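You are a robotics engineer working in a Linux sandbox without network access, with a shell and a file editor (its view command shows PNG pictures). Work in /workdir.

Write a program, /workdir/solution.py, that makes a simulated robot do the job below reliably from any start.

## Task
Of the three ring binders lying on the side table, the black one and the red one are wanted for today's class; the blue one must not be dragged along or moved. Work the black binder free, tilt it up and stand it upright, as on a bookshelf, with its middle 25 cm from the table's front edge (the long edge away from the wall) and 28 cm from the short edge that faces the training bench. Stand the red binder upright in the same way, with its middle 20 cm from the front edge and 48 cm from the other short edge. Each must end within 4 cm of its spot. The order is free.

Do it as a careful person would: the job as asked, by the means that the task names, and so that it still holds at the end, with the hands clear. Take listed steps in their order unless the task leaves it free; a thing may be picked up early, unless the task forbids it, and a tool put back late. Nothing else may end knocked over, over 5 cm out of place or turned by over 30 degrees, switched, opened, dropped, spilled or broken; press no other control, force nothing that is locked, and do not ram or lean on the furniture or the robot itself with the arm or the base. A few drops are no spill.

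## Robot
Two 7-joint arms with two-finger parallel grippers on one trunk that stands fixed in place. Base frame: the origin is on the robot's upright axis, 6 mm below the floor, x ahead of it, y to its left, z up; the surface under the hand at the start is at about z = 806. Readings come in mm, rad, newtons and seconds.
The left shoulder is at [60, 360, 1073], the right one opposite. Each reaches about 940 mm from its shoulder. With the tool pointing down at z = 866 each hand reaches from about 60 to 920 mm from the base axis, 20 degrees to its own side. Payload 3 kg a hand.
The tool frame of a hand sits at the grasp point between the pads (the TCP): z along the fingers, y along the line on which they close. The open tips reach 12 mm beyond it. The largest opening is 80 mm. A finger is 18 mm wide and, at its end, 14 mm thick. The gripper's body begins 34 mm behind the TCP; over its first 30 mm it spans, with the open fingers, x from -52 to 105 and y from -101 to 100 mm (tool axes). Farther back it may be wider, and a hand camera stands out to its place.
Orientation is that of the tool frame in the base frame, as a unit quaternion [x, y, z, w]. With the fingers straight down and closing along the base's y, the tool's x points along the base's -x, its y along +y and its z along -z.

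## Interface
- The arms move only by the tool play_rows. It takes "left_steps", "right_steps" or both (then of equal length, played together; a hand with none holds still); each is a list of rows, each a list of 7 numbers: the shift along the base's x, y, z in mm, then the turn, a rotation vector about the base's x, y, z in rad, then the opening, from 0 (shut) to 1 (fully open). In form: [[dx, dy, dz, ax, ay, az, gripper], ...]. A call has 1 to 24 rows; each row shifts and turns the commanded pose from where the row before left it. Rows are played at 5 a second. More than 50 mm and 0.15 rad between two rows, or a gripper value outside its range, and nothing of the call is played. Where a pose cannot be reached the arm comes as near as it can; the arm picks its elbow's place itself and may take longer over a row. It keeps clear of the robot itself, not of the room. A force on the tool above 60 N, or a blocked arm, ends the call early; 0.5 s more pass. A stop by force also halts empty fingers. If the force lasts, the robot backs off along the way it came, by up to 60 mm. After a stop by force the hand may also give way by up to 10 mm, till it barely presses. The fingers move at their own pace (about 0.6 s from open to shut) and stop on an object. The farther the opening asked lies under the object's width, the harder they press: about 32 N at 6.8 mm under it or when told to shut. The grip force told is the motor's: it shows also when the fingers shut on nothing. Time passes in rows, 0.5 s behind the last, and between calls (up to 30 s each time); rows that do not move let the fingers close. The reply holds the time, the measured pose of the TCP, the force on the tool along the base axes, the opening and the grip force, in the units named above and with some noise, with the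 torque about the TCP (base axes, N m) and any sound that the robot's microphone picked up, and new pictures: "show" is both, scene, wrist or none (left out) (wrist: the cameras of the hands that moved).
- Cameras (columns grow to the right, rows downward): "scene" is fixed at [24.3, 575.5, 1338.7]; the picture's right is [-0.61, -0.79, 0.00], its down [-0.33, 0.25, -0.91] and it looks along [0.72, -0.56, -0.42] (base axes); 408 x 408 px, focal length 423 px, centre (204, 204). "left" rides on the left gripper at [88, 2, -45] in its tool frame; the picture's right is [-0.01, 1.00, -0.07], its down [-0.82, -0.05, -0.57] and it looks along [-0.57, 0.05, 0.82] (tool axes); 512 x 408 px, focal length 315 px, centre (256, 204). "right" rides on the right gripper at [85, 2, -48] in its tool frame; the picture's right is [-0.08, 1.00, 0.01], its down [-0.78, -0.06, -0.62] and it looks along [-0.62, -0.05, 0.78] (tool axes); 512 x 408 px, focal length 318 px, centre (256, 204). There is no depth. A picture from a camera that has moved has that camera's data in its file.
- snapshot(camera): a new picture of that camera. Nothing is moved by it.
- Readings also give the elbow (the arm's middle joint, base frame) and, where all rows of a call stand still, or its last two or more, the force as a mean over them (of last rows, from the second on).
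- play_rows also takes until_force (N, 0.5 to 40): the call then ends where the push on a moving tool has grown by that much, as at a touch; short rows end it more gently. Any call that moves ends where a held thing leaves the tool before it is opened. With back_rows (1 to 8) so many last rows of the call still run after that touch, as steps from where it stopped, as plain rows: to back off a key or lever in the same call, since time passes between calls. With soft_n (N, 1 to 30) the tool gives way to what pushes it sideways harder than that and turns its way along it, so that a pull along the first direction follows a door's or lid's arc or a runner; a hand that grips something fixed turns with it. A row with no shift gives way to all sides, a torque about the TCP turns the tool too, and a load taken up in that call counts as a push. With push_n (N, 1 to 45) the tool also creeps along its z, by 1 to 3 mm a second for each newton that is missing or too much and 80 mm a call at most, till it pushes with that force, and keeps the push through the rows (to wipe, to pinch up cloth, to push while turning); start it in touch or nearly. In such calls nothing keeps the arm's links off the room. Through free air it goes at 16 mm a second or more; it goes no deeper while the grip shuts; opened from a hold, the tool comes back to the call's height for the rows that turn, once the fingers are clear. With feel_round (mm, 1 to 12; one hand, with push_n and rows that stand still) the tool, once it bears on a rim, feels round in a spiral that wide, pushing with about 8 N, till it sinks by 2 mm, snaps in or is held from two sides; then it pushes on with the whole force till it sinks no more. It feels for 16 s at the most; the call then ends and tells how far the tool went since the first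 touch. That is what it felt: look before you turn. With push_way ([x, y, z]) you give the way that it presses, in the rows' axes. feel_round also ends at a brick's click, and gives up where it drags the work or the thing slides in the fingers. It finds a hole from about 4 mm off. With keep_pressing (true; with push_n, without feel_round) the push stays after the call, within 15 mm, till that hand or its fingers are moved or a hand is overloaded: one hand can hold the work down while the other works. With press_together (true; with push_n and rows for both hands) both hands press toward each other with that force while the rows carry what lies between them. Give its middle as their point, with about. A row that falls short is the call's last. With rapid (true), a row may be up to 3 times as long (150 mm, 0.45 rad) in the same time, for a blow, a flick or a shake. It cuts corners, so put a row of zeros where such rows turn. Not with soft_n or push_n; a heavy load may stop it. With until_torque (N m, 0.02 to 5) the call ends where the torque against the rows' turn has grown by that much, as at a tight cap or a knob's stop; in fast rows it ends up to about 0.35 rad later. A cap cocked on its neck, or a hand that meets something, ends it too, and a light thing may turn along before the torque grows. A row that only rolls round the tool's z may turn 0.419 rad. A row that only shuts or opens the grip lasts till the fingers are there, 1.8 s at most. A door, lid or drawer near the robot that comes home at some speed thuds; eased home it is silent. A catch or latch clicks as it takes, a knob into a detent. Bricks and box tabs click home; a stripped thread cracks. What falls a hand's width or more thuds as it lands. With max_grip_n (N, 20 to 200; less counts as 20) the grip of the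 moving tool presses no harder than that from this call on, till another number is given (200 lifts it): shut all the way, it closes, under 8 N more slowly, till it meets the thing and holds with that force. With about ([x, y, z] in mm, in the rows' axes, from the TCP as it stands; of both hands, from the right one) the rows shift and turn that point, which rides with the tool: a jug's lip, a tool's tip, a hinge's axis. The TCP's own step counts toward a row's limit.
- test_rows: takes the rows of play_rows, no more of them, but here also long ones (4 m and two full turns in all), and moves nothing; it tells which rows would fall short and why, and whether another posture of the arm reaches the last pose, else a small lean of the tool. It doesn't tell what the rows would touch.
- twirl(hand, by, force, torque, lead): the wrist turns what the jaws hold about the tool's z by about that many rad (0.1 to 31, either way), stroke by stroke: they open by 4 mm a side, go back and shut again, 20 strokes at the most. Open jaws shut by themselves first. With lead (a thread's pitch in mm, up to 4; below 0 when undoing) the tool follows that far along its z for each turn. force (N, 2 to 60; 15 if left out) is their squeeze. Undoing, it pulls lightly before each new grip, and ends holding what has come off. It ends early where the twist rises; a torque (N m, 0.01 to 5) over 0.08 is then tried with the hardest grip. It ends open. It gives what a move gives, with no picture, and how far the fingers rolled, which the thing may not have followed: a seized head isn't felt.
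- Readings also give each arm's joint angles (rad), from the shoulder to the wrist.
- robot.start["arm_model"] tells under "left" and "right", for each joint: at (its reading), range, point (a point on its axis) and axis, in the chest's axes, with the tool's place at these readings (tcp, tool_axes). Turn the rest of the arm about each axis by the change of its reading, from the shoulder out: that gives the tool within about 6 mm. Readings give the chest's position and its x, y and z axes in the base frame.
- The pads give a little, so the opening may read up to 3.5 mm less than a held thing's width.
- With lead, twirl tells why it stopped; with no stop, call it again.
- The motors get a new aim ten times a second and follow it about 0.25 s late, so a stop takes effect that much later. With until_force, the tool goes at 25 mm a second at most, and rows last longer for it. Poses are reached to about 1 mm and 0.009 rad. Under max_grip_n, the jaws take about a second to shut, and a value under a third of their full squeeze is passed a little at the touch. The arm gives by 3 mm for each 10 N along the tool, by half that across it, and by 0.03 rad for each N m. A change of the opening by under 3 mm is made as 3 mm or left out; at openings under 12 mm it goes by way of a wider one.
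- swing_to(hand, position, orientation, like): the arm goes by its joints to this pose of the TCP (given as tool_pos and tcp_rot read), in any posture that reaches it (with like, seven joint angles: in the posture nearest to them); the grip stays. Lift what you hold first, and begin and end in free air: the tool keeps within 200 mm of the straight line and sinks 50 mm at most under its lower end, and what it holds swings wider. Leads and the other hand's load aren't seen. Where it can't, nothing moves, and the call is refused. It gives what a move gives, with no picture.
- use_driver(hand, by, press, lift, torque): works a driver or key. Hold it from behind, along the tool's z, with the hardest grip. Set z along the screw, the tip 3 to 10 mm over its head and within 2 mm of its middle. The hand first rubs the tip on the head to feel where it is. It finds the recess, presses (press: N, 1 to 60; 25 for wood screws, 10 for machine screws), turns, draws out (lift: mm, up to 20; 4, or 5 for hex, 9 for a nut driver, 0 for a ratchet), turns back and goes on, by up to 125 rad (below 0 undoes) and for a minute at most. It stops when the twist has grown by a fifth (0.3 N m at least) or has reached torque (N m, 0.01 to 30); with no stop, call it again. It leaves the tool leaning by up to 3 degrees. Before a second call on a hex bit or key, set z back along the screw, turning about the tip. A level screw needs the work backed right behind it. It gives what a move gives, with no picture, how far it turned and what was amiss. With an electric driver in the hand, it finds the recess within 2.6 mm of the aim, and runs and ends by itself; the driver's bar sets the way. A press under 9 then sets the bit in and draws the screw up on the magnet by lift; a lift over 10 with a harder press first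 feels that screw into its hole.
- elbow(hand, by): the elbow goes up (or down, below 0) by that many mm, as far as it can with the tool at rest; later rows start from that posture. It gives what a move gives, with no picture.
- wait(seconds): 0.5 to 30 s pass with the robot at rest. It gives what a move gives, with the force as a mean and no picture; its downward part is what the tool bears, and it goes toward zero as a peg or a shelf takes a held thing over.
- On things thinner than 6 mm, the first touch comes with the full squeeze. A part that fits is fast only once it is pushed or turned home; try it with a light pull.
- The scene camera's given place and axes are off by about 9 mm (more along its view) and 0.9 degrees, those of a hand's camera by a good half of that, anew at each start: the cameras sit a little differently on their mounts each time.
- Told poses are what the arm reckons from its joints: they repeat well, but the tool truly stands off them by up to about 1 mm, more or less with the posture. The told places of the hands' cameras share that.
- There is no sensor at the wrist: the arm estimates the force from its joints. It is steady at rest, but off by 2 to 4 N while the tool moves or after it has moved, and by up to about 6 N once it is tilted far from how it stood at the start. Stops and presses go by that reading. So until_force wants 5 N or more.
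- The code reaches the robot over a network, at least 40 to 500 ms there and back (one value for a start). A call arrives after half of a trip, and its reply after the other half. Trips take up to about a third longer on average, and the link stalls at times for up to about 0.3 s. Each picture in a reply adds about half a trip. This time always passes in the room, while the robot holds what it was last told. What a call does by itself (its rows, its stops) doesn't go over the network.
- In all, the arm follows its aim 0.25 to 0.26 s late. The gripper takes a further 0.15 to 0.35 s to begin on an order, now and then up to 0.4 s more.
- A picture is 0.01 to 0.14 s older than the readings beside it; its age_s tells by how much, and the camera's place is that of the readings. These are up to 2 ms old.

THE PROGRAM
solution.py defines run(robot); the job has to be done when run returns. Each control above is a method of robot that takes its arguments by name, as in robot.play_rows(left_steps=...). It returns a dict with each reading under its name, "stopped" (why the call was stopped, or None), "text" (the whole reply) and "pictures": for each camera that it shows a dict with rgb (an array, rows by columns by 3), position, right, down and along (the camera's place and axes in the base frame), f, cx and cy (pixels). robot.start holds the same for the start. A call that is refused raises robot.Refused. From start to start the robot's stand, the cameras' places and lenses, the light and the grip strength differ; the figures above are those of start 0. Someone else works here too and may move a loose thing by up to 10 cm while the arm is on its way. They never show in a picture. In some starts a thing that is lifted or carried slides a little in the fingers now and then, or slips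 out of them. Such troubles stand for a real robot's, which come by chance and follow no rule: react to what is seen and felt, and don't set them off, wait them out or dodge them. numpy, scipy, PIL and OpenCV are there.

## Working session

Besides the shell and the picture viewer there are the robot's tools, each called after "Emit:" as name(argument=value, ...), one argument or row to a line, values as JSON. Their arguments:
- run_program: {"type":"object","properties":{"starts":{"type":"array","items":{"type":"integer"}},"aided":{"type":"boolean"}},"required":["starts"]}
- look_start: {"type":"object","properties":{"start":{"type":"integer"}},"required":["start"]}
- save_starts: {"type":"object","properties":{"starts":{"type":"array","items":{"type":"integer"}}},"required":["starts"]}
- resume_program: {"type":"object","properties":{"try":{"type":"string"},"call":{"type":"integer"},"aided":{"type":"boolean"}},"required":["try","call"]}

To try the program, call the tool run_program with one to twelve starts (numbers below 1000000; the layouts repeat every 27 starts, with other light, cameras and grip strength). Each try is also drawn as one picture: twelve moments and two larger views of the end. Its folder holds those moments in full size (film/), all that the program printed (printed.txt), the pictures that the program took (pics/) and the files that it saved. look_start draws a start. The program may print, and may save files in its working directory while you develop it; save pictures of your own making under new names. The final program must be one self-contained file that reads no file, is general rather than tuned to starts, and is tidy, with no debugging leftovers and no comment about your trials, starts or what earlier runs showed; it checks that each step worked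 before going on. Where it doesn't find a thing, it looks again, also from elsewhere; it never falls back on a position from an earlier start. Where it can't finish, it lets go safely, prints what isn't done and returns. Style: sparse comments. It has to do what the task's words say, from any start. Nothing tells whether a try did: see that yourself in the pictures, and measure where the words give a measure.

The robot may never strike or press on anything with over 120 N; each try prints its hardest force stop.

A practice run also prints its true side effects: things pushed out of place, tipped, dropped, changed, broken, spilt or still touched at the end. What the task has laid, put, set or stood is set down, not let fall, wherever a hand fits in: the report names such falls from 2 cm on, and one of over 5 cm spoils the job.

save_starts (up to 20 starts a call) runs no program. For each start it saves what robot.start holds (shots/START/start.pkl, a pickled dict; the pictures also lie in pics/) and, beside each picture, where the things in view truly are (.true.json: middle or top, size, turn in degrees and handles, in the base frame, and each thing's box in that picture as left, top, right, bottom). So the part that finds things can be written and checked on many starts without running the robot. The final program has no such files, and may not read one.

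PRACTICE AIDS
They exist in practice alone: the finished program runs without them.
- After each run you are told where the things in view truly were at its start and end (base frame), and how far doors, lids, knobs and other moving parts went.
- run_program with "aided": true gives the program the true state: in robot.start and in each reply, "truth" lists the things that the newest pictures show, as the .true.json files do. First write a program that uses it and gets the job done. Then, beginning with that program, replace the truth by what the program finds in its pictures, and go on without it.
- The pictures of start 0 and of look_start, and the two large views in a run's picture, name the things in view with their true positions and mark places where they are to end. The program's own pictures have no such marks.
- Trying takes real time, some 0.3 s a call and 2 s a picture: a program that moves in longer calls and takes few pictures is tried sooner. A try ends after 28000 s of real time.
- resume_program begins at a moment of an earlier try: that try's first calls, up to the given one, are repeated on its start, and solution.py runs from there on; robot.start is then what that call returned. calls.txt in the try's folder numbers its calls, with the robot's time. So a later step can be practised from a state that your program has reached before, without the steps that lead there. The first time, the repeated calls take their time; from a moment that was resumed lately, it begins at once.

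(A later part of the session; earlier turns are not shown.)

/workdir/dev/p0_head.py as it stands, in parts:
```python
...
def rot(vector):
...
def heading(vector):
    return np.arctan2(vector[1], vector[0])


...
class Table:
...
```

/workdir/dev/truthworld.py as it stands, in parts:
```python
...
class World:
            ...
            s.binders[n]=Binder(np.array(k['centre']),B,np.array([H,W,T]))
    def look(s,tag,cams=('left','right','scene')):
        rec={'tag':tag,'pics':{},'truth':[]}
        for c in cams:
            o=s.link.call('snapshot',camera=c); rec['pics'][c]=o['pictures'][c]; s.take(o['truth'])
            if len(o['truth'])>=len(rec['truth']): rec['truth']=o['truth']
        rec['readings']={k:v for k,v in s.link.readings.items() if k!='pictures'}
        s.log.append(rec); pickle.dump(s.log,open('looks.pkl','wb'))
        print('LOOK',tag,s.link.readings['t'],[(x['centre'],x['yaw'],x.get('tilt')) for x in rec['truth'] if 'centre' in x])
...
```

Emit:
run_program(
  starts=[6,5,7,13],
  aided=true,
)

```text
start 6: the program crashed; ended at 15 s after 16 calls; force stops 0; side effects: none; picture: runs/007_start6/film.png
truly, at the start (base frame, mm): ring binder middle [668.0, 180.0, 907.0], turned 96.0 degrees; ring binder middle [628.0, 226.0, 834.0], turned 96.0 degrees; ring binder middle [663.0, -84.0, 834.0], turned 96.0 degrees
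truly, at the end (base frame, mm): ring binder middle [668.0, 180.0, 907.0], turned 96.0 degrees; ring binder middle [628.0, 226.0, 834.0], turned 96.0 degrees; ring binder middle [663.0, -84.0, 834.0], turned 96.0 degrees; test record sheet middle [968.0, 394.0, 804.0], its own corners [[852.0, 450.0, 804.0], [876.0, 304.0, 804.0], [1083.0, 338.0, 804.0], [1059.0, 484.0, 804.0]], 100% lying open
   2.3 l survey/go [590.1, 640.8, 1229.8] f [-0.9, -1.4, 1.8] w 79.9 0.1 q [-0.26  0.26 -0.19  1.31 -0.15  1.73 -0.38] 
   4.2 r survey/go [589.8, -420.1, 1249.4] f [1.1, 1.1, -1.7] w 79.9 0.1 q [ 0.06  0.07 -0.16  1.5  -0.05  1.77 -0.08] 
LOOK ends 4.2 [([668.0, 180.0, 907.0], 96.0, 90), ([628.0, 226.0, 834.0], 96.0, 90), ([663.0, -84.0, 834.0], 96.0, 90)]
   6.7 l survey/go [559.1, 299.2, 1260.6] f [1.1, 0.0, 0.2] w 79.9 0.0 q [-0.    0.    0.04  1.55  0.19  1.83 -0.06] 
   8.4 r survey/go [559.0, -169.7, 1260.5] f [1.2, 0.0, -0.2] w 79.9 0.1 q [0.26 0.04 0.04 1.5  0.16 1.75 0.24] 
LOOK middle 8.4 [([668.0, 180.0, 907.0], 96.0, 90), ([628.0, 226.0, 834.0], 96.0, 90), ([663.0, -84.0, 834.0], 96.0, 90)]
   11.0 r park/swing [470.7, -389.4, 1280.0] f [0.2, 1.3, 1.5] w 79.9 0.0 q [ 0.06 -0.4  -0.23  1.95  0.24  1.67 -0.34] 
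   13.1 l work_free/go [607.9, 172.3, 1092.9] f [0.8, -1.5, 1.3] w 79.9 0.1 q [ 0.15  0.08  0.19  1.91 -0.01  1.15  0.34] 
   14.5 l work_free/go [676.5, 180.1, 983.9] f [-0.3, -0.2, 0.4] w 0.0 37.2 q [ 0.15  0.38  0.15  1.79 -0.1   0.99  0.35] 
Traceback (most recent call last):
  File "solution.py", line 518, in run
    Job(robot).work()
    ~~~~~~~~~~~~~~~^^
  File "solution.py", line 507, in work
    self.attempt(name)
    ~~~~~~~~~~~~^^^^^^
  File "solution.py", line 468, in attempt
    self.work_free(name)
    ~~~~~~~~~~~~~~^^^^^^
  File "solution.py", line 406, in work_free
    world.look("above")
    ~~~~~~~~~~^^^^^^^^^
  File "solution.py", line 304, in look
    print('LOOK',tag,s.link.readings['t'],[(x['centre'],x['yaw'],x.get('tilt')) for x in rec['truth'] if 'centre' in x])
                                                        ~^^^^^^^
KeyError: 'yaw'

start 5: the program crashed; ended at 66 s after 56 calls; force stops 0; side effects: none; picture: runs/007_start5/film.png
truly, at the start (base frame, mm): ring binder middle [691.0, -14.0, 902.0], turned 88.0 degrees; side table top top [979.0, 77.0, 793.0], turned 178.0 degrees; ring binder middle [704.0, 97.0, 825.0], turned 88.0 degrees; ring binder middle [723.0, -186.0, 825.0], turned 89.0 degrees
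truly, at the end (base frame, mm): ring binder middle [843.0, -396.0, 958.0], turned -92.0 degrees; side table top top [979.0, 77.0, 793.0], turned 178.0 degrees; ring binder middle [704.0, 97.0, 826.0], turned 88.0 degrees; ring binder middle [723.0, -186.0, 826.0], turned 89.0 degrees; test record sheet middle [1068.0, 215.0, 793.0], its own corners [[961.0, 286.0, 793.0], [965.0, 139.0, 793.0], [1175.0, 144.0, 793.0], [1171.0, 291.0, 793.0]], 100% lying open
([739.0, -225.0, 1056.0], 176.0, 2), ([704.0, 97.0, 826.0], 88.0, 90), ([723.0, -186.0, 826.0], 89.0, 90)]
   45.2 r  [831.2, -394.5, 1199.9] f [1.4, 0.6, -10.0] w 71.4 38.9 q [-0.28  0.67  0.44  0.89 -0.3   1.37 -3.04] 
LOOK carried 45.2 [([827.0, -397.0, 1054.0], -93.0, 2), ([704.0, 97.0, 826.0], 88.0, 90), ([723.0, -186.0, 826.0], 89.0, 90)]
   46.7 r  [842.4, -393.7, 1124.4] f [0.5, 1.4, -10.2] w 71.4 38.8 q [-0.35  0.67  0.49  1.1  -0.34  1.17 -3.01] 
LOOK lowered 46.7 [([838.0, -397.0, 979.0], -92.0, 2), ([704.0, 97.0, 826.0], 88.0, 90), ([723.0, -186.0, 826.0], 89.0, 90)]
   49.3 r feel [842.6, -393.5, 1105.8] f [0.7, -0.5, -9.0] w 71.4 38.8 q [-0.36  0.67  0.49  1.15 -0.34  1.13 -3.  ] stopped in row 10 (right hand): the force on the tool changed by as much as was asked; the commanded pose now 
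   51.8 r grip [842.3, -393.1, 1107.3] f [2.3, -0.2, 0.3] w 80.1 0.0 q [-0.36  0.67  0.49  1.15 -0.34  1.13 -3.01] 
   53.3 r go [802.1, -391.9, 1156.1] f [2.8, -0.8, -0.1] w 80.1 0.0 q [-0.43  0.5   0.53  1.3  -0.28  1.15 -3.02] 
   55.2 r park [599.8, -391.5, 1190.7] f [0.7, 0.9, 0.4] w 80.1 0.0 q [-0.6  -0.26  0.49  2.09  0.16  1.02 -3.29] 
   60.0 r park/swing [470.5, -390.0, 1280.0] f [1.6, -0.4, -0.9] w 80.1 0.0 q [-0.06 -0.39 -0.15  1.95  0.3   1.68 -0.4 ] 
LOOK placed 60.0 [([843.0, -396.0, 958.0], -92.0, 0), ([704.0, 97.0, 826.0], 88.0, 90), ([723.0, -186.0, 826.0], 89.0, 90)]
   63.8 l work_free/go [638.2, 97.1, 1014.3] f [-0.1, 1.4, -0.1] w 80.1 0.0 q [ 0.22  0.32  0.23  1.79 -0.09  1.04  0.48] 
   65.7 l work_free/go [713.6, 95.6, 904.1] f [0.1, -0.8, 0.2] w 0.0 28.8 q [ 0.25  0.67  0.18  1.53 -0.17  0.96  0.49] 
Traceback (most recent call last):
  File "solution.py", line 518, in run
    Job(robot).work()
    ~~~~~~~~~~~~~~~^^
  File "solution.py", line 507, in work
    self.attempt(name)
    ~~~~~~~~~~~~^^^^^^
  File "solution.py", line 468, in attempt
    self.work_free(name)
    ~~~~~~~~~~~~~~^^^^^^
  File "solution.py", line 406, in work_free
    world.look("above")
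    ~~~~~~~~~~^^^^^^^^^
  File "solution.py", line 304, in look
    print('LOOK',tag,s.link.readings['t'],[(x['centre'],x['yaw'],x.get('tilt')) for x in rec['truth'] if 'centre' in x])
                                                        ~^^^^^^^
KeyError: 'yaw'

start 7: the program crashed; ended at 94 s after 56 calls; force stops 0; side effects: none; picture: runs/007_start7/film.png
truly, at the start (base frame, mm): ring binder middle [652.0, 9.0, 904.0], turned 97.0 degrees; side table top top [913.0, 218.0, 795.0], turned -173.0 degrees; ring binder middle [635.0, 194.0, 828.0], turned 97.0 degrees; ring binder middle [669.0, -92.0, 828.0], turned 97.0 degrees
truly, at the end (base frame, mm): ring binder middle [852.0, -275.0, 954.0], turned -83.0 degrees; side table top top [913.0, 218.0, 795.0], turned -173.0 degrees; ring binder middle [635.0, 194.0, 828.0], turned 97.0 degrees; ring binder middle [669.0, -92.0, 828.0], turned 97.0 degrees; test record sheet middle [981.0, 367.0, 795.0], its own corners [[865.0, 422.0, 795.0], [890.0, 276.0, 796.0], [1097.0, 312.0, 795.0], [1072.0, 458.0, 795.0]], 100% lying open
0), ([635.0, 194.0, 828.0], 97.0, 90), ([669.0, -92.0, 828.0], 97.0, 90)]
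   66.1 r  [834.4, -276.7, 1190.8] f [-1.0, 1.3, -8.5] w 72.3 52.4 q [-0.12  0.7   0.44  0.85 -0.31  1.38 -3.05] 
LOOK carried 66.1 [([833.0, -278.0, 1051.0], -83.0, 1), ([635.0, 194.0, 828.0], 97.0, 90), ([669.0, -92.0, 828.0], 97.0, 90)]
   68.3 r  [851.6, -273.8, 1114.0] f [1.2, 0.3, -7.7] w 72.3 52.3 q [-0.14  0.73  0.44  1.01 -0.32  1.19 -3.04] 
LOOK lowered 68.3 [([852.0, -276.0, 975.0], -83.0, 0), ([635.0, 194.0, 828.0], 97.0, 90), ([669.0, -92.0, 828.0], 97.0, 90), ([1129.0, 58.0, 1005.0], -145.0, 0)]
   72.1 r feel [852.4, -273.9, 1093.6] f [0.1, 0.5, -6.2] w 72.3 52.7 q [-0.15  0.73  0.43  1.07 -0.32  1.13 -3.03] stopped in row 12 (right hand): the force on the tool changed by as much as was asked; the commanded pose now 
   75.1 r grip [851.6, -274.1, 1093.6] f [0.4, 0.9, 0.4] w 80.0 0.0 q [-0.16  0.73  0.43  1.08 -0.32  1.13 -3.03] 
   77.2 r go [811.7, -279.0, 1143.7] f [0.7, 2.9, 0.8] w 80.0 0.0 q [-0.23  0.54  0.47  1.25 -0.27  1.14 -3.04] 
   80.2 r park [601.3, -278.5, 1189.2] f [-0.8, 1.7, 3.1] w 80.0 0.1 q [-0.37 -0.23  0.48  2.07  0.13  1.01 -3.21] 
   85.1 r park/swing [470.7, -390.4, 1279.8] f [2.5, 2.5, 1.2] w 80.0 0.0 q [-0.04 -0.4  -0.14  1.95  0.24  1.66 -0.34] 
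LOOK placed 85.1 [([852.0, -275.0, 954.0], -83.0, 0), ([635.0, 194.0, 828.0], 97.0, 90), ([669.0, -92.0, 828.0], 97.0, 90)]
   90.2 l work_free/go [573.0, 184.8, 1017.5] f [2.1, -0.2, -0.6] w 80.0 0.1 q [ 0.14  0.04  0.19  2.16 -0.01  0.93  0.34] 
   92.3 l work_free/go [644.1, 194.2, 907.0] f [0.9, 0.0, -0.3] w 0.0 34.3 q [ 0.14  0.39  0.15  1.98 -0.13  0.79  0.38] 
Traceback (most recent call last):
  File "solution.py", line 518, in run
    Job(robot).work()
    ~~~~~~~~~~~~~~~^^
  File "solution.py", line 507, in work
    self.attempt(name)
    ~~~~~~~~~~~~^^^^^^
  File "solution.py", line 468, in attempt
    self.work_free(name)
    ~~~~~~~~~~~~~~^^^^^^
  File "solution.py", line 406, in work_free
    world.look("above")
    ~~~~~~~~~~^^^^^^^^^
  File "solution.py", line 304, in look
    print('LOOK',tag,s.link.readings['t'],[(x['centre'],x['yaw'],x.get('tilt')) for x in rec['truth'] if 'centre' in x])
                                                        ~^^^^^^^
KeyError: 'yaw'

start 13: the program crashed; ended at 70 s after 55 calls; force stops 0; side effects: none; picture: runs/007_start13/film.png
truly, at the start (base frame, mm): ring binder middle [618.0, -130.0, 919.0], turned 84.0 degrees; side table top top [914.0, 14.0, 809.0], turned 174.0 degrees; ring binder middle [638.0, 55.0, 842.0], turned 84.0 degrees; ring binder middle [607.0, -233.0, 842.0], turned 84.0 degrees
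truly, at the end (base frame, mm): ring binder middle [743.0, -449.0, 968.0], turned -95.0 degrees; side table top top [914.0, 14.0, 809.0], turned 174.0 degrees; ring binder middle [638.0, 55.0, 842.0], turned 84.0 degrees; ring binder middle [607.0, -233.0, 842.0], turned 84.0 degrees; test record sheet middle [1014.0, 144.0, 810.0], its own corners [[913.0, 224.0, 809.0], [905.0, 76.0, 810.0], [1115.0, 64.0, 809.0], [1123.0, 212.0, 810.0]], 100% lying open
4.0, -176.0, 1068.0], 174.0, 0), ([638.0, 55.0, 842.0], 84.0, 90), ([607.0, -233.0, 842.0], 84.0, 90)]
   47.2 r  [744.7, -452.1, 1205.5] f [-0.6, 0.9, -11.5] w 72.2 42.2 q [-0.13  0.26 -0.01  1.46  0.    1.16 -3.16] 
LOOK carried 47.2 [([744.0, -454.0, 1066.0], -97.0, 0), ([638.0, 55.0, 842.0], 84.0, 90), ([607.0, -233.0, 842.0], 84.0, 90)]
   49.0 r  [744.3, -451.9, 1127.3] f [-1.2, 0.0, -11.7] w 72.2 41.8 q [-0.14  0.27  0.    1.64  0.02  0.97 -3.19] 
LOOK lowered 49.0 [([743.0, -452.0, 988.0], -96.0, 1), ([638.0, 55.0, 842.0], 84.0, 90), ([607.0, -233.0, 842.0], 84.0, 90)]
   52.2 r feel [744.1, -451.3, 1108.1] f [0.4, 0.3, -9.7] w 72.2 41.9 q [-0.14  0.28  0.    1.68  0.01  0.93 -3.19] stopped in row 12 (right hand): the force on the tool changed by as much as was asked; the commanded pose now 
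   55.3 r grip [744.4, -451.7, 1106.7] f [0.3, 0.6, -0.4] w 80.0 0.2 q [-0.14  0.28  0.    1.68  0.01  0.92 -3.19] 
   56.9 r go [704.1, -448.5, 1156.1] f [-0.3, 0.3, -1.4] w 80.0 0.0 q [-0.14  0.13  0.01  1.76  0.02  0.99 -3.19] 
   58.5 r park [600.0, -448.0, 1190.6] f [-1.2, 0.8, -0.8] w 80.0 0.1 q [-0.15 -0.2  -0.01  2.06  0.02  1.02 -3.22] 
   63.2 r park/swing [469.8, -390.0, 1279.8] f [-0.8, 0.4, -2.2] w 80.0 0.0 q [-0.04 -0.41 -0.16  1.97  0.27  1.65 -0.35] 
LOOK placed 63.2 [([743.0, -449.0, 968.0], -95.0, 0), ([638.0, 55.0, 842.0], 84.0, 90), ([607.0, -233.0, 842.0], 84.0, 90)]
   68.4 l work_free/go [574.0, 58.7, 1032.1] f [-1.6, 0.1, -1.9] w 80.0 0.1 q [ 0.24  0.19  0.3   1.94 -0.07  1.02  0.58] 
   69.8 l work_free/go [647.0, 52.2, 921.3] f [-2.2, 2.1, -0.4] w 0.0 29.0 q [ 0.28  0.53  0.24  1.73 -0.2   0.92  0.61] 
Traceback (most recent call last):
  File "solution.py", line 518, in run
    Job(robot).work()
    ~~~~~~~~~~~~~~~^^
  File "solution.py", line 507, in work
    self.attempt(name)
    ~~~~~~~~~~~~^^^^^^
  File "solution.py", line 468, in attempt
    self.work_free(name)
    ~~~~~~~~~~~~~~^^^^^^
  File "solution.py", line 406, in work_free
    world.look("above")
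    ~~~~~~~~~~^^^^^^^^^
  File "solution.py", line 304, in look
    print('LOOK',tag,s.link.readings['t'],[(x['centre'],x['yaw'],x.get('tilt')) for x in rec['truth'] if 'centre' in x])
                                                        ~^^^^^^^
KeyError: 'yaw'
```

```bash
cd /workdir/dev; sed -i "s/for x in rec\['truth'\] if 'centre' in x\]/for x in rec['truth'] if 'binder' in x['name']]/" truthworld.py
cat > tofile.py <<'E'

import builtins
_log=open('log.txt','w')
def print(*a,**k): builtins.print(*a,file=_log,flush=True)
E
cat p0_head.py tofile.py p1_arm.py truthworld.py p3_job.py > ../solution.py; cut -c1-190 ../runs/007_start7/printed.txt | sed -n 7,36p
```

```text
   17.5 r park/swing [469.7, -391.6, 1280.4] f [0.9, 0.8, -0.6] w 80.0 0.0 q [ 0.01 -0.4  -0.19  1.95  0.23  1.66 -0.33] 
   20.4 l work_free/go [588.3, -3.0, 1093.6] f [1.5, -0.1, 0.4] w 80.0 0.0 q [ 0.38  0.28  0.25  1.65 -0.07  1.22  0.65] 
   23.3 l work_free/go [661.7, 6.8, 982.5] f [1.1, -0.5, 0.4] w 0.0 40.8 q [ 0.4   0.58  0.19  1.46 -0.18  1.17  0.64] 
LOOK above 23.3 [([652.0, 9.0, 904.0], 97.0, 90), ([635.0, 194.0, 828.0], 97.0, 90), ([669.0, -92.0, 828.0], 97.0, 90)]
   28.2 l work_free/feel [661.9, 6.6, 955.9] f [1.6, -0.9, 0.4] w 0.0 41.0 q [ 0.4   0.61  0.18  1.48 -0.19  1.12  0.65] stopped in row 12 (left hand): the force on the tool changed by as mu
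touch err 1.017969724606546
   31.8 l work_free [613.7, -0.3, 955.9] f [2.7, -1.6, 9.8] w 0.0 41.7 q [ 0.42  0.49  0.2   1.68 -0.18  1.04  0.7 ] 
   33.0 l work_free/go [612.0, 0.1, 980.0] f [1.5, -1.5, -0.3] w 0.0 40.8 q [ 0.42  0.46  0.2   1.67 -0.17  1.09  0.69] 
   35.2 l work_free/go [507.5, -2.0, 1190.7] f [2.4, 0.0, -1.0] w 80.0 0.0 q [ 0.42  0.04  0.27  1.71 -0.01  1.4   0.68] 
LOOK freed 35.2 [([604.0, 1.0, 904.0], 97.0, 90), ([635.0, 194.0, 828.0], 97.0, 90), ([669.0, -92.0, 828.0], 97.0, 90)]
   39.9 l park/swing [469.4, 509.8, 1280.4] f [2.8, -0.4, -1.3] w 80.0 0.1 q [-0.09 -0.23 -0.38  1.77  0.3   1.81 -0.67] 
[ 0.67  0.39  0.48  2.52 -1.91  1.63  1.34]
[ 0.58  0.14  0.52  2.57 -1.85  1.34  1.16]
[ 0.5  -0.05  0.5   2.56 -1.75  1.05  0.94]
[ 0.45 -0.16  0.43  2.51 -1.6   0.83  0.67]
[ 0.43 -0.2   0.36  2.42 -1.36  0.7   0.33]
   43.9 r swing [486.2, -29.2, 1087.6] f [-2.6, 0.3, 0.1] w 80.0 0.1 q [ 0.39 -0.2   0.39  2.42 -1.36  0.69  0.33] 
LOOK arc 43.9 [([604.0, 1.0, 904.0], 97.0, 90), ([635.0, 194.0, 828.0], 97.0, 90), ([669.0, -92.0, 828.0], 97.0, 90)]
   47.9 r  [412.2, -22.6, 906.8] f [-3.2, 0.7, 2.3] w 80.0 0.1 q [ 0.59  0.41  0.57  2.52 -1.93  1.67  1.33] 
LOOK pregrasp 47.9 [([604.0, 1.0, 904.0], 97.0, 90), ([635.0, 194.0, 828.0], 97.0, 90), ([669.0, -92.0, 828.0], 97.0, 90)]
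   50.5 r go [422.9, -21.8, 906.8] f [-2.0, 1.1, 0.7] w 80.0 0.0 q [ 0.58  0.42  0.56  2.51 -1.95  1.66  1.32] 
   53.3 r  [466.6, -16.1, 906.8] f [-3.7, 0.0, 2.9] w 80.0 0.1 q [ 0.54  0.45  0.5   2.43 -2.04  1.6   1.29] 
   55.5 r grip [467.5, -17.3, 907.2] f [-2.7, -3.7, 10.7] w 72.3 52.5 q [ 0.54  0.45  0.5   2.43 -2.04  1.6   1.29] 
LOOK gripped 55.5 [([605.0, 0.0, 904.0], 97.0, 90), ([635.0, 194.0, 828.0], 97.0, 90), ([669.0, -92.0, 828.0], 97.0, 90)]
   61.1 r  [730.9, -151.1, 1192.7] f [-0.4, 1.6, -9.4] w 72.3 52.3 q [ 0.27  0.64  0.21  0.84 -0.38  1.75 -1.3 ] 
LOOK tilted 61.1 [([729.0, -151.0, 1054.0], -173.0, 0), ([635.0, 194.0, 828.0], 97.0, 90), ([669.0, -92.0, 828.0], 97.0, 90)]
   66.1 r  [834.4, -276.7, 1190.8] f [-1.0, 1.3, -8.5] w 72.3 52.4 q [-0.12  0.7   0.44  0.85 -0.31  1.38 -3.05] 
LOOK carried 66.1 [([833.0, -278.0, 1051.0], -83.0, 1), ([635.0, 194.0, 828.0], 97.0, 90), ([669.0, -92.0, 828.0], 97.0, 90)]
   68.3 r  [851.6, -273.8, 1114.0] f [1.2, 0.3, -7.7] w 72.3 52.3 q [-0.14  0.73  0.44  1.01 -0.32  1.19 -3.04] 
LOOK lowered 68.3 [([852.0, -276.0, 975.0], -83.0, 0), ([635.0, 194.0, 828.0], 97.0, 90), ([669.0, -92.0, 828.0], 97.0, 90), ([1129.0, 58.0, 1005.0], -145.0, 0)]
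```

Emit:
run_program(
  starts=[6,5,17,20],
  aided=true,
)

```text
start 6: the program crashed; ended at 19 s after 17 calls; force stops 0; side effects: none; picture: runs/008_start6/film.png
truly, at the start (base frame, mm): ring binder middle [668.0, 180.0, 907.0], turned 96.0 degrees; ring binder middle [628.0, 226.0, 834.0], turned 96.0 degrees; ring binder middle [663.0, -84.0, 834.0], turned 96.0 degrees
truly, at the end (base frame, mm): ring binder middle [668.0, 180.0, 907.0], turned 96.0 degrees; ring binder middle [628.0, 226.0, 834.0], turned 96.0 degrees; ring binder middle [663.0, -84.0, 834.0], turned 96.0 degrees; test record sheet middle [968.0, 394.0, 804.0], its own corners [[852.0, 450.0, 804.0], [876.0, 304.0, 804.0], [1083.0, 338.0, 804.0], [1059.0, 484.0, 804.0]], 100% lying open
Traceback (most recent call last):
  File "solution.py", line 522, in run
    Job(robot).work()
    ~~~~~~~~~~~~~~~^^
  File "solution.py", line 511, in work
    self.attempt(name)
    ~~~~~~~~~~~~^^^^^^
  File "solution.py", line 472, in attempt
    self.work_free(name)
    ~~~~~~~~~~~~~~^^^^^^
  File "solution.py", line 417, in work_free
    pull = self.pull_needed(name)
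  File "solution.py", line 391, in pull_needed
    binder = self.world.binders[name].moved(-table.inward * pull)
                                             ^^^^^^^^^^^^
AttributeError: 'NoneType' object has no attribute 'inward'

start 5: the program ran to its end; ended at 97 s after 84 calls; force stops 0; side effects: none; picture: runs/008_start5/film.png
truly, at the start (base frame, mm): ring binder middle [691.0, -14.0, 902.0], turned 88.0 degrees; side table top top [979.0, 77.0, 793.0], turned 178.0 degrees; ring binder middle [704.0, 97.0, 825.0], turned 88.0 degrees; ring binder middle [723.0, -186.0, 825.0], turned 89.0 degrees
truly, at the end (base frame, mm): ring binder middle [844.0, -395.0, 958.0], turned -92.0 degrees; side table top top [979.0, 77.0, 793.0], turned 178.0 degrees; ring binder middle [777.0, 126.0, 958.0], turned 178.0 degrees; ring binder middle [723.0, -186.0, 826.0], turned 89.0 degrees

start 17: the program ran to its end; ended at 146 s after 88 calls; force stops 0; side effects: none; picture: runs/008_start17/film.png
truly, at the start (base frame, mm): ring binder middle [658.0, -36.0, 907.0], turned 85.0 degrees; side table top top [951.0, 32.0, 793.0], turned 174.0 degrees; ring binder middle [679.0, 70.0, 827.0], turned 84.0 degrees; ring binder middle [684.0, -230.0, 827.0], turned 84.0 degrees
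truly, at the end (base frame, mm): ring binder middle [780.0, -448.0, 958.0], turned -97.0 degrees; side table top top [951.0, 32.0, 793.0], turned 174.0 degrees; ring binder middle [809.0, 318.0, 958.0], turned -97.0 degrees; ring binder middle [684.0, -230.0, 827.0], turned 84.0 degrees

start 20: the program crashed; ended at 21 s after 17 calls; force stops 0; side effects: binder is still touched; picture: runs/008_start20/film.png
truly, at the start (base frame, mm): ring binder middle [676.0, 117.0, 909.0], turned 91.0 degrees; ring binder middle [641.0, 164.0, 836.0], turned 91.0 degrees; ring binder middle [645.0, -127.0, 836.0], turned 91.0 degrees
truly, at the end (base frame, mm): ring binder middle [676.0, 117.0, 909.0], turned 91.0 degrees; ring binder middle [641.0, 164.0, 836.0], turned 91.0 degrees; ring binder middle [645.0, -127.0, 836.0], turned 91.0 degrees; test record sheet middle [1002.0, 299.0, 805.0], its own corners [[892.0, 366.0, 805.0], [903.0, 218.0, 805.0], [1112.0, 233.0, 805.0], [1102.0, 381.0, 805.0]], 100% lying open
Traceback (most recent call last):
  File "solution.py", line 522, in run
    Job(robot).work()
    ~~~~~~~~~~~~~~~^^
  File "solution.py", line 511, in work
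    self.attempt(name)
    ~~~~~~~~~~~~^^^^^^
  File "solution.py", line 472, in attempt
    self.work_free(name)
    ~~~~~~~~~~~~~~^^^^^^
  File "solution.py", line 417, in work_free
    pull = self.pull_needed(name)
  File "solution.py", line 391, in pull_needed
    binder = self.world.binders[name].moved(-table.inward * pull)
                                             ^^^^^^^^^^^^
AttributeError: 'NoneType' object has no attribute 'inward'
```

```bash
cd /workdir; tail -32 runs/008_start5/log.txt | cut -c1-230; echo; tail -27 runs/008_start17/log.txt | grep -v LOOK| cut -c1-150
cat > dev/lk.py <<'E'
import sys,pickle,numpy as np
from PIL import Image, ImageDraw
# lk.py cols scale run:index:cam ...
cols=int(sys.argv[1]); sc=float(sys.argv[2]); ims=[]
for a in sys.argv[3:]:
    r,i,cs=a.split(':'); L=pickle.load(open(f'/workdir/runs/{r}/looks.pkl','rb'))
    for j in i.split(','):
      for c in cs:
        c={'l':'left','r':'right','s':'scene'}[c]
        if c in L[int(j)]['pics']:
            im=Image.fromarray(L[int(j)]['pics'][c]['rgb']); ImageDraw.Draw(im).text((3,3),f"{r} {j} {L[int(j)]['tag']} {c}",fill=(255,255,0)); ims.append(im)
o=Image.new('RGB',(512*cols,408*-(-len(ims)//cols)))
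for k,i in enumerate(ims): o.paste(i,(k%cols*512,k//cols*408))
o.resize((int(o.width*sc),int(o.height*sc)),Image.LANCZOS).save('/tmp/z.png')
E
python3 dev/lk.py 4 0.75 008_start17:0,1:rl 008_start5:0,1:rl 007_start7:0,1:rl 008_start6:0,1:rl
```

```text
   53.7 r go [801.2, -392.0, 1153.0] f [1.9, 0.5, 0.6] w 80.1 0.2 q [-0.4   0.49  0.48  1.31 -0.25  1.14 -3.04] 
   55.6 r park [600.1, -391.4, 1190.0] f [1.5, 1.3, 0.2] w 80.1 0.0 q [-0.56 -0.25  0.45  2.08  0.15  1.02 -3.28] 
   60.2 r park/swing [470.1, -390.8, 1279.6] f [0.7, 0.8, -0.3] w 80.1 0.1 q [-0.06 -0.39 -0.15  1.95  0.3   1.68 -0.39] 
LOOK placed 60.2 [([844.0, -395.0, 958.0], -92.0, 0), ([704.0, 97.0, 826.0], 88.0, 90), ([723.0, -186.0, 826.0], 89.0, 90)]
   64.2 l work_free/go [638.2, 97.1, 1013.7] f [0.6, 0.4, -0.7] w 80.1 0.1 q [ 0.22  0.32  0.23  1.8  -0.09  1.03  0.48] 
   66.4 l work_free/go [714.0, 95.9, 906.0] f [0.8, -0.1, -0.3] w 0.0 29.2 q [ 0.25  0.67  0.17  1.52 -0.17  0.97  0.49] 
LOOK above 66.4 [([844.0, -395.0, 958.0], -92.0, 0), ([704.0, 97.0, 826.0], 88.0, 90), ([723.0, -186.0, 826.0], 89.0, 90)]
   69.7 l work_free/feel [713.8, 95.9, 876.1] f [1.3, -0.6, 1.2] w 0.0 29.2 q [ 0.26  0.72  0.17  1.53 -0.18  0.92  0.5 ] stopped in row 13 (left hand): the force on the tool changed by as much as was asked; the commanded pose now
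touch err -0.41351213051558544
   70.5 l work_free/go [713.3, 96.3, 905.3] f [-0.2, -0.9, -0.4] w 0.0 29.3 q [ 0.25  0.67  0.17  1.53 -0.17  0.97  0.49] 
   72.9 l work_free/go [604.9, 100.5, 1189.7] f [0.1, 0.8, -0.5] w 79.8 0.1 q [ 0.24  0.14  0.23  1.59 -0.04  1.42  0.46] 
LOOK freed 72.9 [([844.0, -395.0, 958.0], -92.0, 0), ([704.0, 97.0, 826.0], 88.0, 90), ([723.0, -186.0, 826.0], 89.0, 90)]
[ 0.77  0.55 -0.01  2.55 -2.5   1.54  1.51]
[ 0.77  0.31 -0.06  2.59 -2.51  1.22  1.41]
[ 0.7   0.14 -0.06  2.55 -2.49  0.9   1.28]
[ 0.62  0.05 -0.07  2.44 -2.38  0.59  1.09]
[ 0.55  0.04 -0.09  2.3  -2.12  0.34  0.77]
   76.9 l swing [578.9, 93.6, 1016.5] f [0.5, -0.4, 0.0] w 79.8 0.0 q [ 0.43  0.04  0.02  2.3  -2.12  0.34  0.76] 
LOOK arc 76.9 [([844.0, -395.0, 958.0], -92.0, 0), ([704.0, 97.0, 826.0], 88.0, 90), ([723.0, -186.0, 826.0], 89.0, 90)]
   79.3 l  [505.0, 103.9, 829.4] f [0.0, 1.5, -0.8] w 79.8 0.1 q [ 0.71  0.56  0.04  2.56 -2.52  1.56  1.49] 
LOOK pregrasp 79.3 [([844.0, -395.0, 958.0], -92.0, 0), ([704.0, 97.0, 826.0], 88.0, 90), ([723.0, -186.0, 826.0], 89.0, 90)]
   80.4 l go [514.9, 103.6, 828.0] f [0.3, 2.0, -0.7] w 79.8 0.1 q [ 0.7   0.56  0.03  2.53 -2.54  1.54  1.49] 
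   82.9 l  [560.1, 101.2, 829.4] f [1.7, 1.4, 0.2] w 79.8 0.1 q [ 0.66  0.59 -0.01  2.43 -2.6   1.46  1.47] 
   84.8 l grip [560.0, 100.7, 828.2] f [-0.7, 1.9, 1.1] w 71.4 38.9 q [ 0.66  0.59 -0.    2.42 -2.59  1.46  1.46] 
LOOK gripped 84.8 [([844.0, -395.0, 958.0], -92.0, 0), ([705.0, 97.0, 826.0], 88.0, 90), ([723.0, -186.0, 826.0], 89.0, 90)]
   90.6 l  [778.9, 142.7, 1139.6] f [1.4, -0.7, 0.5] w 0.0 29.5 q [ 0.21  0.72  0.13  0.84 -0.01  1.53 -1.31] stopped in row 22 (left hand): the held thing left the tool; the commanded pose is now the measured one
SETBACK the left hand fell short (stopped in row 22 (left hand): the held thing left the tool; the commanded pose is now the measured one)
LOOK setback 90.6 [([844.0, -395.0, 958.0], -92.0, 0), ([771.0, 126.0, 959.0], 178.0, 1), ([723.0, -186.0, 826.0], 89.0, 90)]
   92.7 l park/grip [778.7, 142.6, 1139.3] f [0.3, -0.3, -0.2] w 79.8 0.1 q [ 0.2   0.72  0.13  0.85 -0.01  1.53 -1.31] 
   94.5 l park [599.9, 142.8, 1189.5] f [1.1, 0.6, -1.5] w 79.8 0.1 q [ 0.18  0.02  0.18  1.75  0.07  1.32 -1.26] 
   96.9 l park/swing [470.5, 509.3, 1279.5] f [-0.3, 1.0, 0.1] w 79.8 0.0 q [-0.13 -0.3  -0.34  1.86  0.31  1.69 -0.62] 
LOOK setback 96.9 [([844.0, -395.0, 958.0], -92.0, 0), ([777.0, 126.0, 958.0], 178.0, 0), ([723.0, -186.0, 826.0], 89.0, 90)]

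   99.6 l work_free/go [581.1, 80.6, 1191.2] f [-3.0, -2.0, -0.4] w 80.0 0.0 q [ 0.3   0.09  0.21  1.64 -0.02  1.41  0.51] 
[ 0.83  0.54 -0.02  2.6  -2.52  1.56  1.53]
[ 0.84  0.29 -0.08  2.64 -2.54  1.23  1.43]
[ 0.77  0.1  -0.09  2.59 -2.53  0.9   1.3 ]
[ 0.69  0.02 -0.1   2.48 -2.43  0.59  1.11]
[ 0.62  0.01 -0.12  2.34 -2.17  0.33  0.8 ]
   105.7 l swing [555.1, 74.9, 1017.7] f [-4.1, -3.2, 4.4] w 80.0 0.0 q [ 0.34  0.    0.16  2.34 -2.17  0.33  0.8 ] 
   110.2 l  [480.5, 90.6, 830.3] f [-6.0, -4.1, 3.5] w 80.0 0.1 q [ 0.52  0.55  0.24  2.62 -2.61  1.64  1.42] 
   113.3 l go [491.9, 89.7, 829.7] f [-5.7, -4.6, 3.5] w 80.0 0.1 q [ 0.51  0.55  0.23  2.59 -2.63  1.61  1.42] 
   116.1 l  [535.6, 84.7, 829.6] f [-6.3, -2.6, 4.3] w 80.0 0.1 q [ 0.49  0.58  0.18  2.48 -2.69  1.54  1.4 ] 
   118.5 l grip [535.7, 84.8, 829.8] f [-7.8, -4.0, 6.3] w 75.2 25.8 q [ 0.49  0.58  0.18  2.48 -2.69  1.53  1.4 ] 
   124.6 l  [758.1, 84.2, 1124.6] f [-3.5, -1.9, -9.0] w 75.2 25.5 q [ 0.2   0.73  0.29  0.88 -0.12  1.52 -1.26] 
   129.6 l  [811.1, 322.2, 1123.7] f [-3.0, -2.2, -8.7] w 75.0 25.6 q [ 0.05  0.65 -0.    1.02  0.01  1.39 -0.07] 
   131.5 l  [811.0, 321.7, 1123.4] f [-2.3, -2.4, -9.5] w 75.0 25.4 q [ 0.06  0.65 -0.01  1.01  0.01  1.4  -0.05] 
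   134.9 l feel [811.0, 321.3, 1110.9] f [-2.5, -3.2, -7.6] w 75.0 25.6 q [ 0.06  0.64 -0.01  1.05  0.01  1.36 -0.05] stopped in row 9 (left hand): th
   137.9 l grip [810.2, 321.5, 1111.1] f [-0.6, -2.4, 0.0] w 80.0 0.1 q [ 0.06  0.64 -0.01  1.06  0.01  1.36 -0.05] 
   139.8 l go [770.7, 325.2, 1160.2] f [-3.0, -1.4, -0.6] w 80.0 0.2 q [ 0.05  0.47 -0.01  1.21  0.01  1.38 -0.05] 
   141.7 l park [599.2, 324.9, 1190.0] f [-1.7, -1.3, -0.2] w 80.0 0.0 q [ 0.07 -0.13  0.    1.93  0.    1.25 -0.03] 
   143.7 l park/swing [469.7, 509.9, 1280.6] f [-1.4, -0.2, 1.5] w 80.0 0.1 q [-0.05 -0.3  -0.38  1.84  0.23  1.71 -0.57] 
```

View /tmp/z.png

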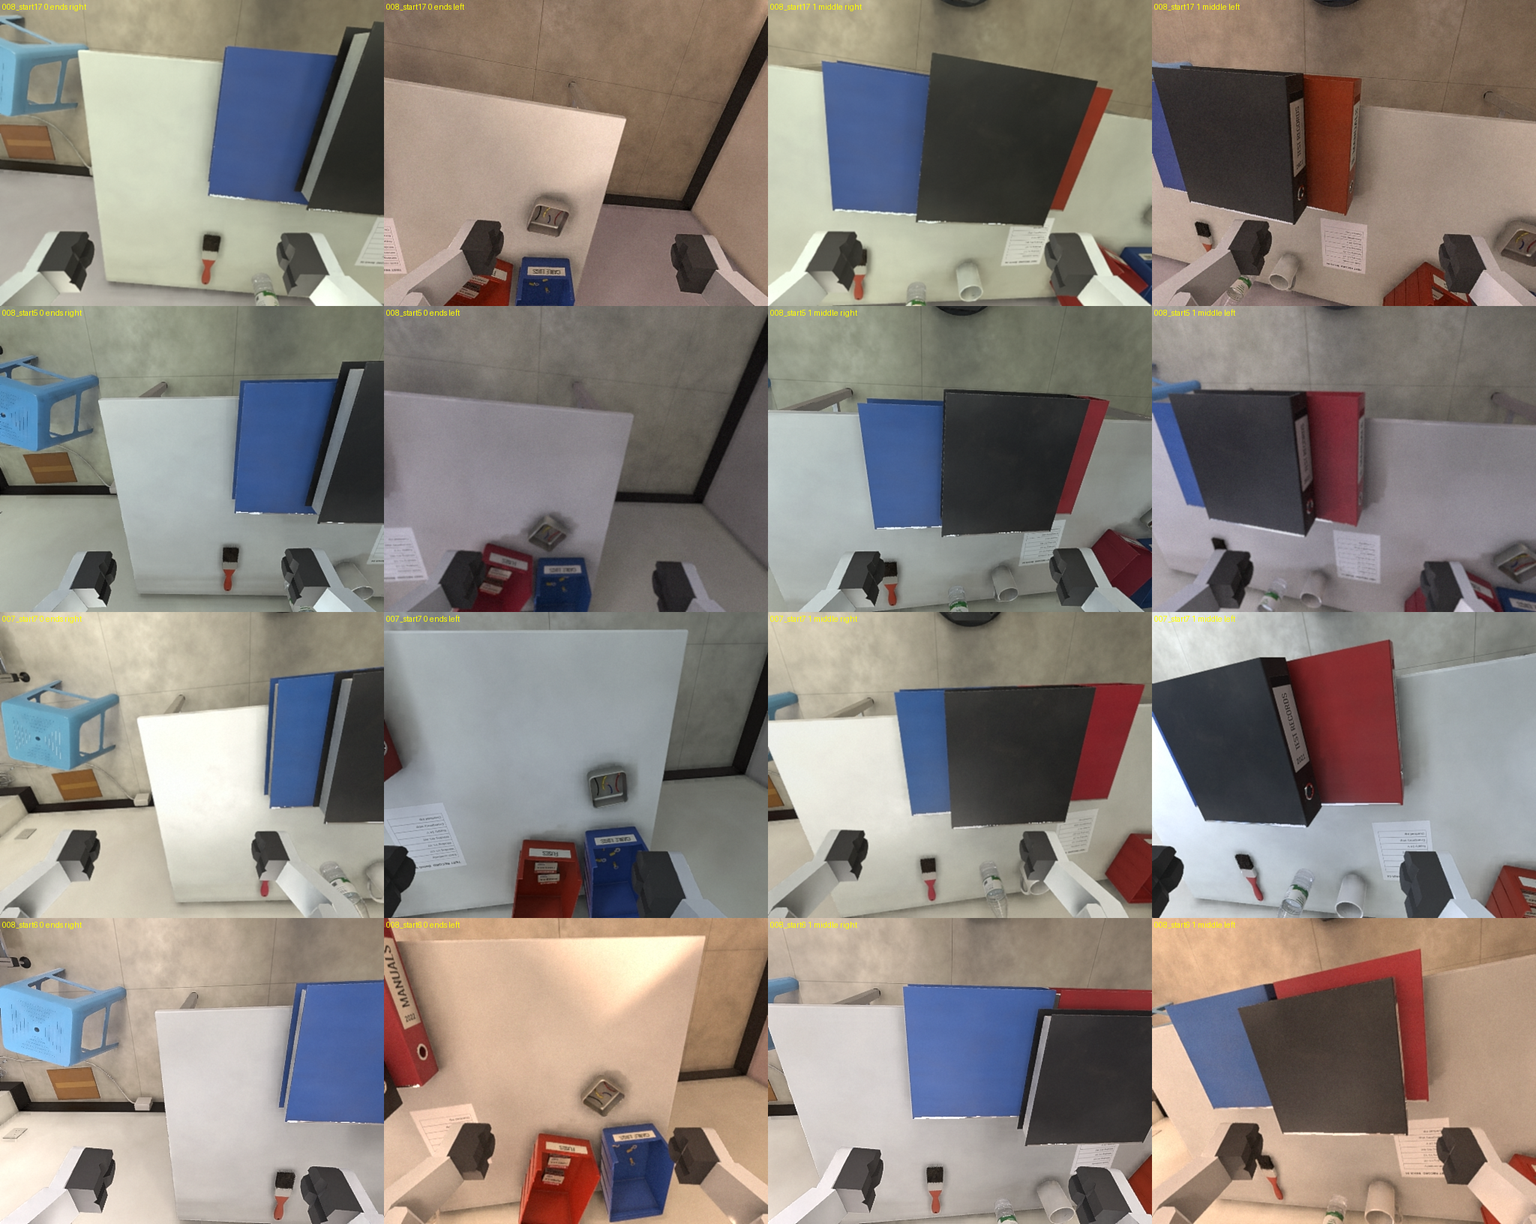

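```bash
cd /workdir/dev; python3 - <<'E'
s=open('truthworld.py').read()
s=s.replace("    def look(s,tag","""        if s.table is None:
            r=s.binders['red']; yaw=heading(r.axes[:,0]); R=rot(Z*yaw); c=r.centre+R@[278,-6,0]
            s.table=Table(r.bottom,yaw,c@R[:,0]-370,c@R[:,1]-750,c@R[:,1]+750)
    def look(s,tag""")
open('truthworld.py','w').write(s)
E
cat p0_head.py tofile.py p1_arm.py truthworld.py p3_job.py > ../solution.py
```

```text
(no output)
```

Emit:
run_program(
  starts=[6,20,0,1,2,3,4,8,9,10,11,12],
  aided=true,
)

```text
start 6: the program ran to its end; ended at 113 s after 89 calls; force stops 0; side effects: none; picture: runs/009_start6/film.png
truly, at the start (base frame, mm): ring binder middle [668.0, 180.0, 907.0], turned 96.0 degrees; ring binder middle [628.0, 226.0, 834.0], turned 96.0 degrees; ring binder middle [663.0, -84.0, 834.0], turned 96.0 degrees
truly, at the end (base frame, mm): ring binder middle [832.0, -257.0, 955.0], turned -85.0 degrees; side table top top [899.0, 246.0, 803.0], turned -174.0 degrees; ring binder middle [699.0, 498.0, 955.0], turned -83.0 degrees; ring binder middle [663.0, -84.0, 834.0], turned 96.0 degrees

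start 20: the program ran to its end; ended at 121 s after 90 calls; force stops 0; side effects: none; picture: runs/009_start20/film.png
truly, at the start (base frame, mm): ring binder middle [676.0, 117.0, 909.0], turned 91.0 degrees; ring binder middle [641.0, 164.0, 836.0], turned 91.0 degrees; ring binder middle [645.0, -127.0, 836.0], turned 91.0 degrees
truly, at the end (base frame, mm): ring binder middle [809.0, -332.0, 964.0], turned -90.0 degrees; side table top top [920.0, 158.0, 804.0], turned -179.0 degrees; ring binder middle [746.0, 427.0, 963.0], turned -89.0 degrees; ring binder middle [645.0, -127.0, 836.0], turned 91.0 degrees

start 0: the program ran to its end; ended at 149 s after 89 calls; force stops 0; side effects: none; picture: runs/009_start0/film.png
truly, at the start (base frame, mm): ring binder middle [635.0, 60.0, 911.0], turned 94.0 degrees; ring binder middle [636.0, 112.0, 837.0], turned 94.0 degrees; ring binder middle [687.0, -160.0, 837.0], turned 94.0 degrees
truly, at the end (base frame, mm): ring binder middle [824.0, -350.0, 965.0], turned -85.0 degrees; side table top top [910.0, 129.0, 806.0], turned -176.0 degrees; ring binder middle [722.0, 386.0, 965.0], turned -86.0 degrees; ring binder middle [687.0, -160.0, 837.0], turned 94.0 degrees

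start 1: the program ran to its end; ended at 117 s after 90 calls; force stops 0; side effects: none; picture: runs/009_start1/film.png
truly, at the start (base frame, mm): ring binder middle [694.0, 71.0, 906.0], turned 89.0 degrees; ring binder middle [669.0, 123.0, 834.0], turned 89.0 degrees; ring binder middle [690.0, -159.0, 834.0], turned 89.0 degrees
truly, at the end (base frame, mm): ring binder middle [815.0, -370.0, 968.0], turned -92.0 degrees; side table top top [944.0, 108.0, 803.0], turned 179.0 degrees; ring binder middle [780.0, 382.0, 968.0], turned -91.0 degrees; ring binder middle [690.0, -159.0, 834.0], turned 89.0 degrees

start 2: the program ran to its end; ended at 125 s after 90 calls; force stops 0; side effects: none; picture: runs/009_start2/film.png
truly, at the start (base frame, mm): ring binder middle [672.0, 80.0, 910.0], turned 93.0 degrees; ring binder middle [667.0, 186.0, 835.0], turned 93.0 degrees; ring binder middle [681.0, -107.0, 835.0], turned 93.0 degrees
truly, at the end (base frame, mm): ring binder middle [837.0, -310.0, 958.0], turned -86.0 degrees; side table top top [942.0, 186.0, 803.0], turned -177.0 degrees; ring binder middle [755.0, 444.0, 958.0], turned -88.0 degrees; ring binder middle [681.0, -107.0, 835.0], turned 93.0 degrees

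start 3: the program ran to its end; ended at 114 s after 90 calls; force stops 0; side effects: none; picture: runs/009_start3/film.png
truly, at the start (base frame, mm): ring binder middle [628.0, 112.0, 900.0], turned 94.0 degrees; side table top top [905.0, 231.0, 794.0], turned -176.0 degrees; ring binder middle [630.0, 219.0, 826.0], turned 94.0 degrees; ring binder middle [676.0, -59.0, 826.0], turned 94.0 degrees
truly, at the end (base frame, mm): ring binder middle [817.0, -253.0, 959.0], turned -85.0 degrees; side table top top [905.0, 231.0, 794.0], turned -176.0 degrees; ring binder middle [721.0, 484.0, 959.0], turned -88.0 degrees; ring binder middle [676.0, -59.0, 826.0], turned 94.0 degrees

start 4: the program ran to its end; ended at 148 s after 88 calls; force stops 0; side effects: none; picture: runs/009_start4/film.png
truly, at the start (base frame, mm): ring binder middle [658.0, -130.0, 908.0], turned 85.0 degrees; side table top top [952.0, 18.0, 798.0], turned 175.0 degrees; ring binder middle [675.0, 54.0, 831.0], turned 85.0 degrees; ring binder middle [648.0, -235.0, 831.0], turned 85.0 degrees
truly, at the end (base frame, mm): ring binder middle [792.0, -472.0, 957.0], turned -97.0 degrees; side table top top [952.0, 18.0, 798.0], turned 175.0 degrees; ring binder middle [806.0, 302.0, 957.0], turned -95.0 degrees; ring binder middle [648.0, -235.0, 831.0], turned 85.0 degrees

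start 8: the program ran to its end; ended at 128 s after 90 calls; force stops 0; side effects: none; picture: runs/009_start8/film.png
truly, at the start (base frame, mm): ring binder middle [669.0, 88.0, 894.0], turned 90.0 degrees; side table top top [951.0, 141.0, 791.0], turned -180.0 degrees; ring binder middle [675.0, 142.0, 822.0], turned 90.0 degrees; ring binder middle [716.0, -148.0, 822.0], turned 90.0 degrees
truly, at the end (base frame, mm): ring binder middle [838.0, -348.0, 953.0], turned -90.0 degrees; side table top top [951.0, 141.0, 791.0], turned -180.0 degrees; ring binder middle [782.0, 413.0, 953.0], turned -90.0 degrees; ring binder middle [716.0, -148.0, 822.0], turned 91.0 degrees

start 9: the program ran to its end; ended at 109 s after 89 calls; force stops 0; side effects: none; picture: runs/009_start9/film.png
truly, at the start (base frame, mm): ring binder middle [646.0, 16.0, 915.0], turned 84.0 degrees; side table top top [932.0, 33.0, 802.0], turned 174.0 degrees; ring binder middle [656.0, 64.0, 836.0], turned 84.0 degrees; ring binder middle [665.0, -227.0, 836.0], turned 84.0 degrees
truly, at the end (base frame, mm): ring binder middle [762.0, -439.0, 964.0], turned -96.0 degrees; side table top top [932.0, 33.0, 802.0], turned 174.0 degrees; ring binder middle [789.0, 319.0, 964.0], turned -96.0 degrees; ring binder middle [665.0, -227.0, 836.0], turned 84.0 degrees

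start 10: the program ran to its end; ended at 65 s after 51 calls; force stops 0; side effects: none; picture: runs/009_start10/film.png
truly, at the start (base frame, mm): ring binder middle [684.0, 29.0, 898.0], turned 85.0 degrees; side table top top [971.0, 49.0, 795.0], turned 175.0 degrees; ring binder middle [697.0, 84.0, 826.0], turned 85.0 degrees; ring binder middle [706.0, -216.0, 826.0], turned 85.0 degrees
truly, at the end (base frame, mm): ring binder middle [792.0, -438.0, 959.0], turned -95.0 degrees; side table top top [971.0, 49.0, 795.0], turned 175.0 degrees; ring binder middle [697.0, 84.0, 826.0], turned 85.0 degrees; ring binder middle [706.0, -216.0, 826.0], turned 85.0 degrees

start 11: the program ran to its end; ended at 107 s after 88 calls; force stops 0; side effects: none; picture: runs/009_start11/film.png
truly, at the start (base frame, mm): ring binder middle [631.0, -16.0, 905.0], turned 93.0 degrees; side table top top [900.0, 173.0, 796.0], turned -177.0 degrees; ring binder middle [621.0, 167.0, 828.0], turned 93.0 degrees; ring binder middle [636.0, -121.0, 828.0], turned 93.0 degrees
truly, at the end (base frame, mm): ring binder middle [804.0, -317.0, 954.0], turned -87.0 degrees; side table top top [900.0, 173.0, 796.0], turned -177.0 degrees; ring binder middle [716.0, 432.0, 955.0], turned -88.0 degrees; ring binder middle [636.0, -121.0, 828.0], turned 93.0 degrees

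start 12: the program ran to its end; ended at 51 s after 45 calls; force stops 0; side effects: none; picture: runs/009_start12/film.png
truly, at the start (base frame, mm): ring binder middle [649.0, -20.0, 912.0], turned 92.0 degrees; side table top top [922.0, 163.0, 802.0], turned -178.0 degrees; ring binder middle [643.0, 164.0, 835.0], turned 92.0 degrees; ring binder middle [653.0, -125.0, 835.0], turned 92.0 degrees
truly, at the end (base frame, mm): ring binder middle [711.0, -31.0, 911.0], turned 92.0 degrees; side table top top [922.0, 163.0, 802.0], turned -178.0 degrees; ring binder middle [643.0, 164.0, 835.0], turned 92.0 degrees; ring binder middle [664.0, -124.0, 835.0], turned 91.0 degrees
```

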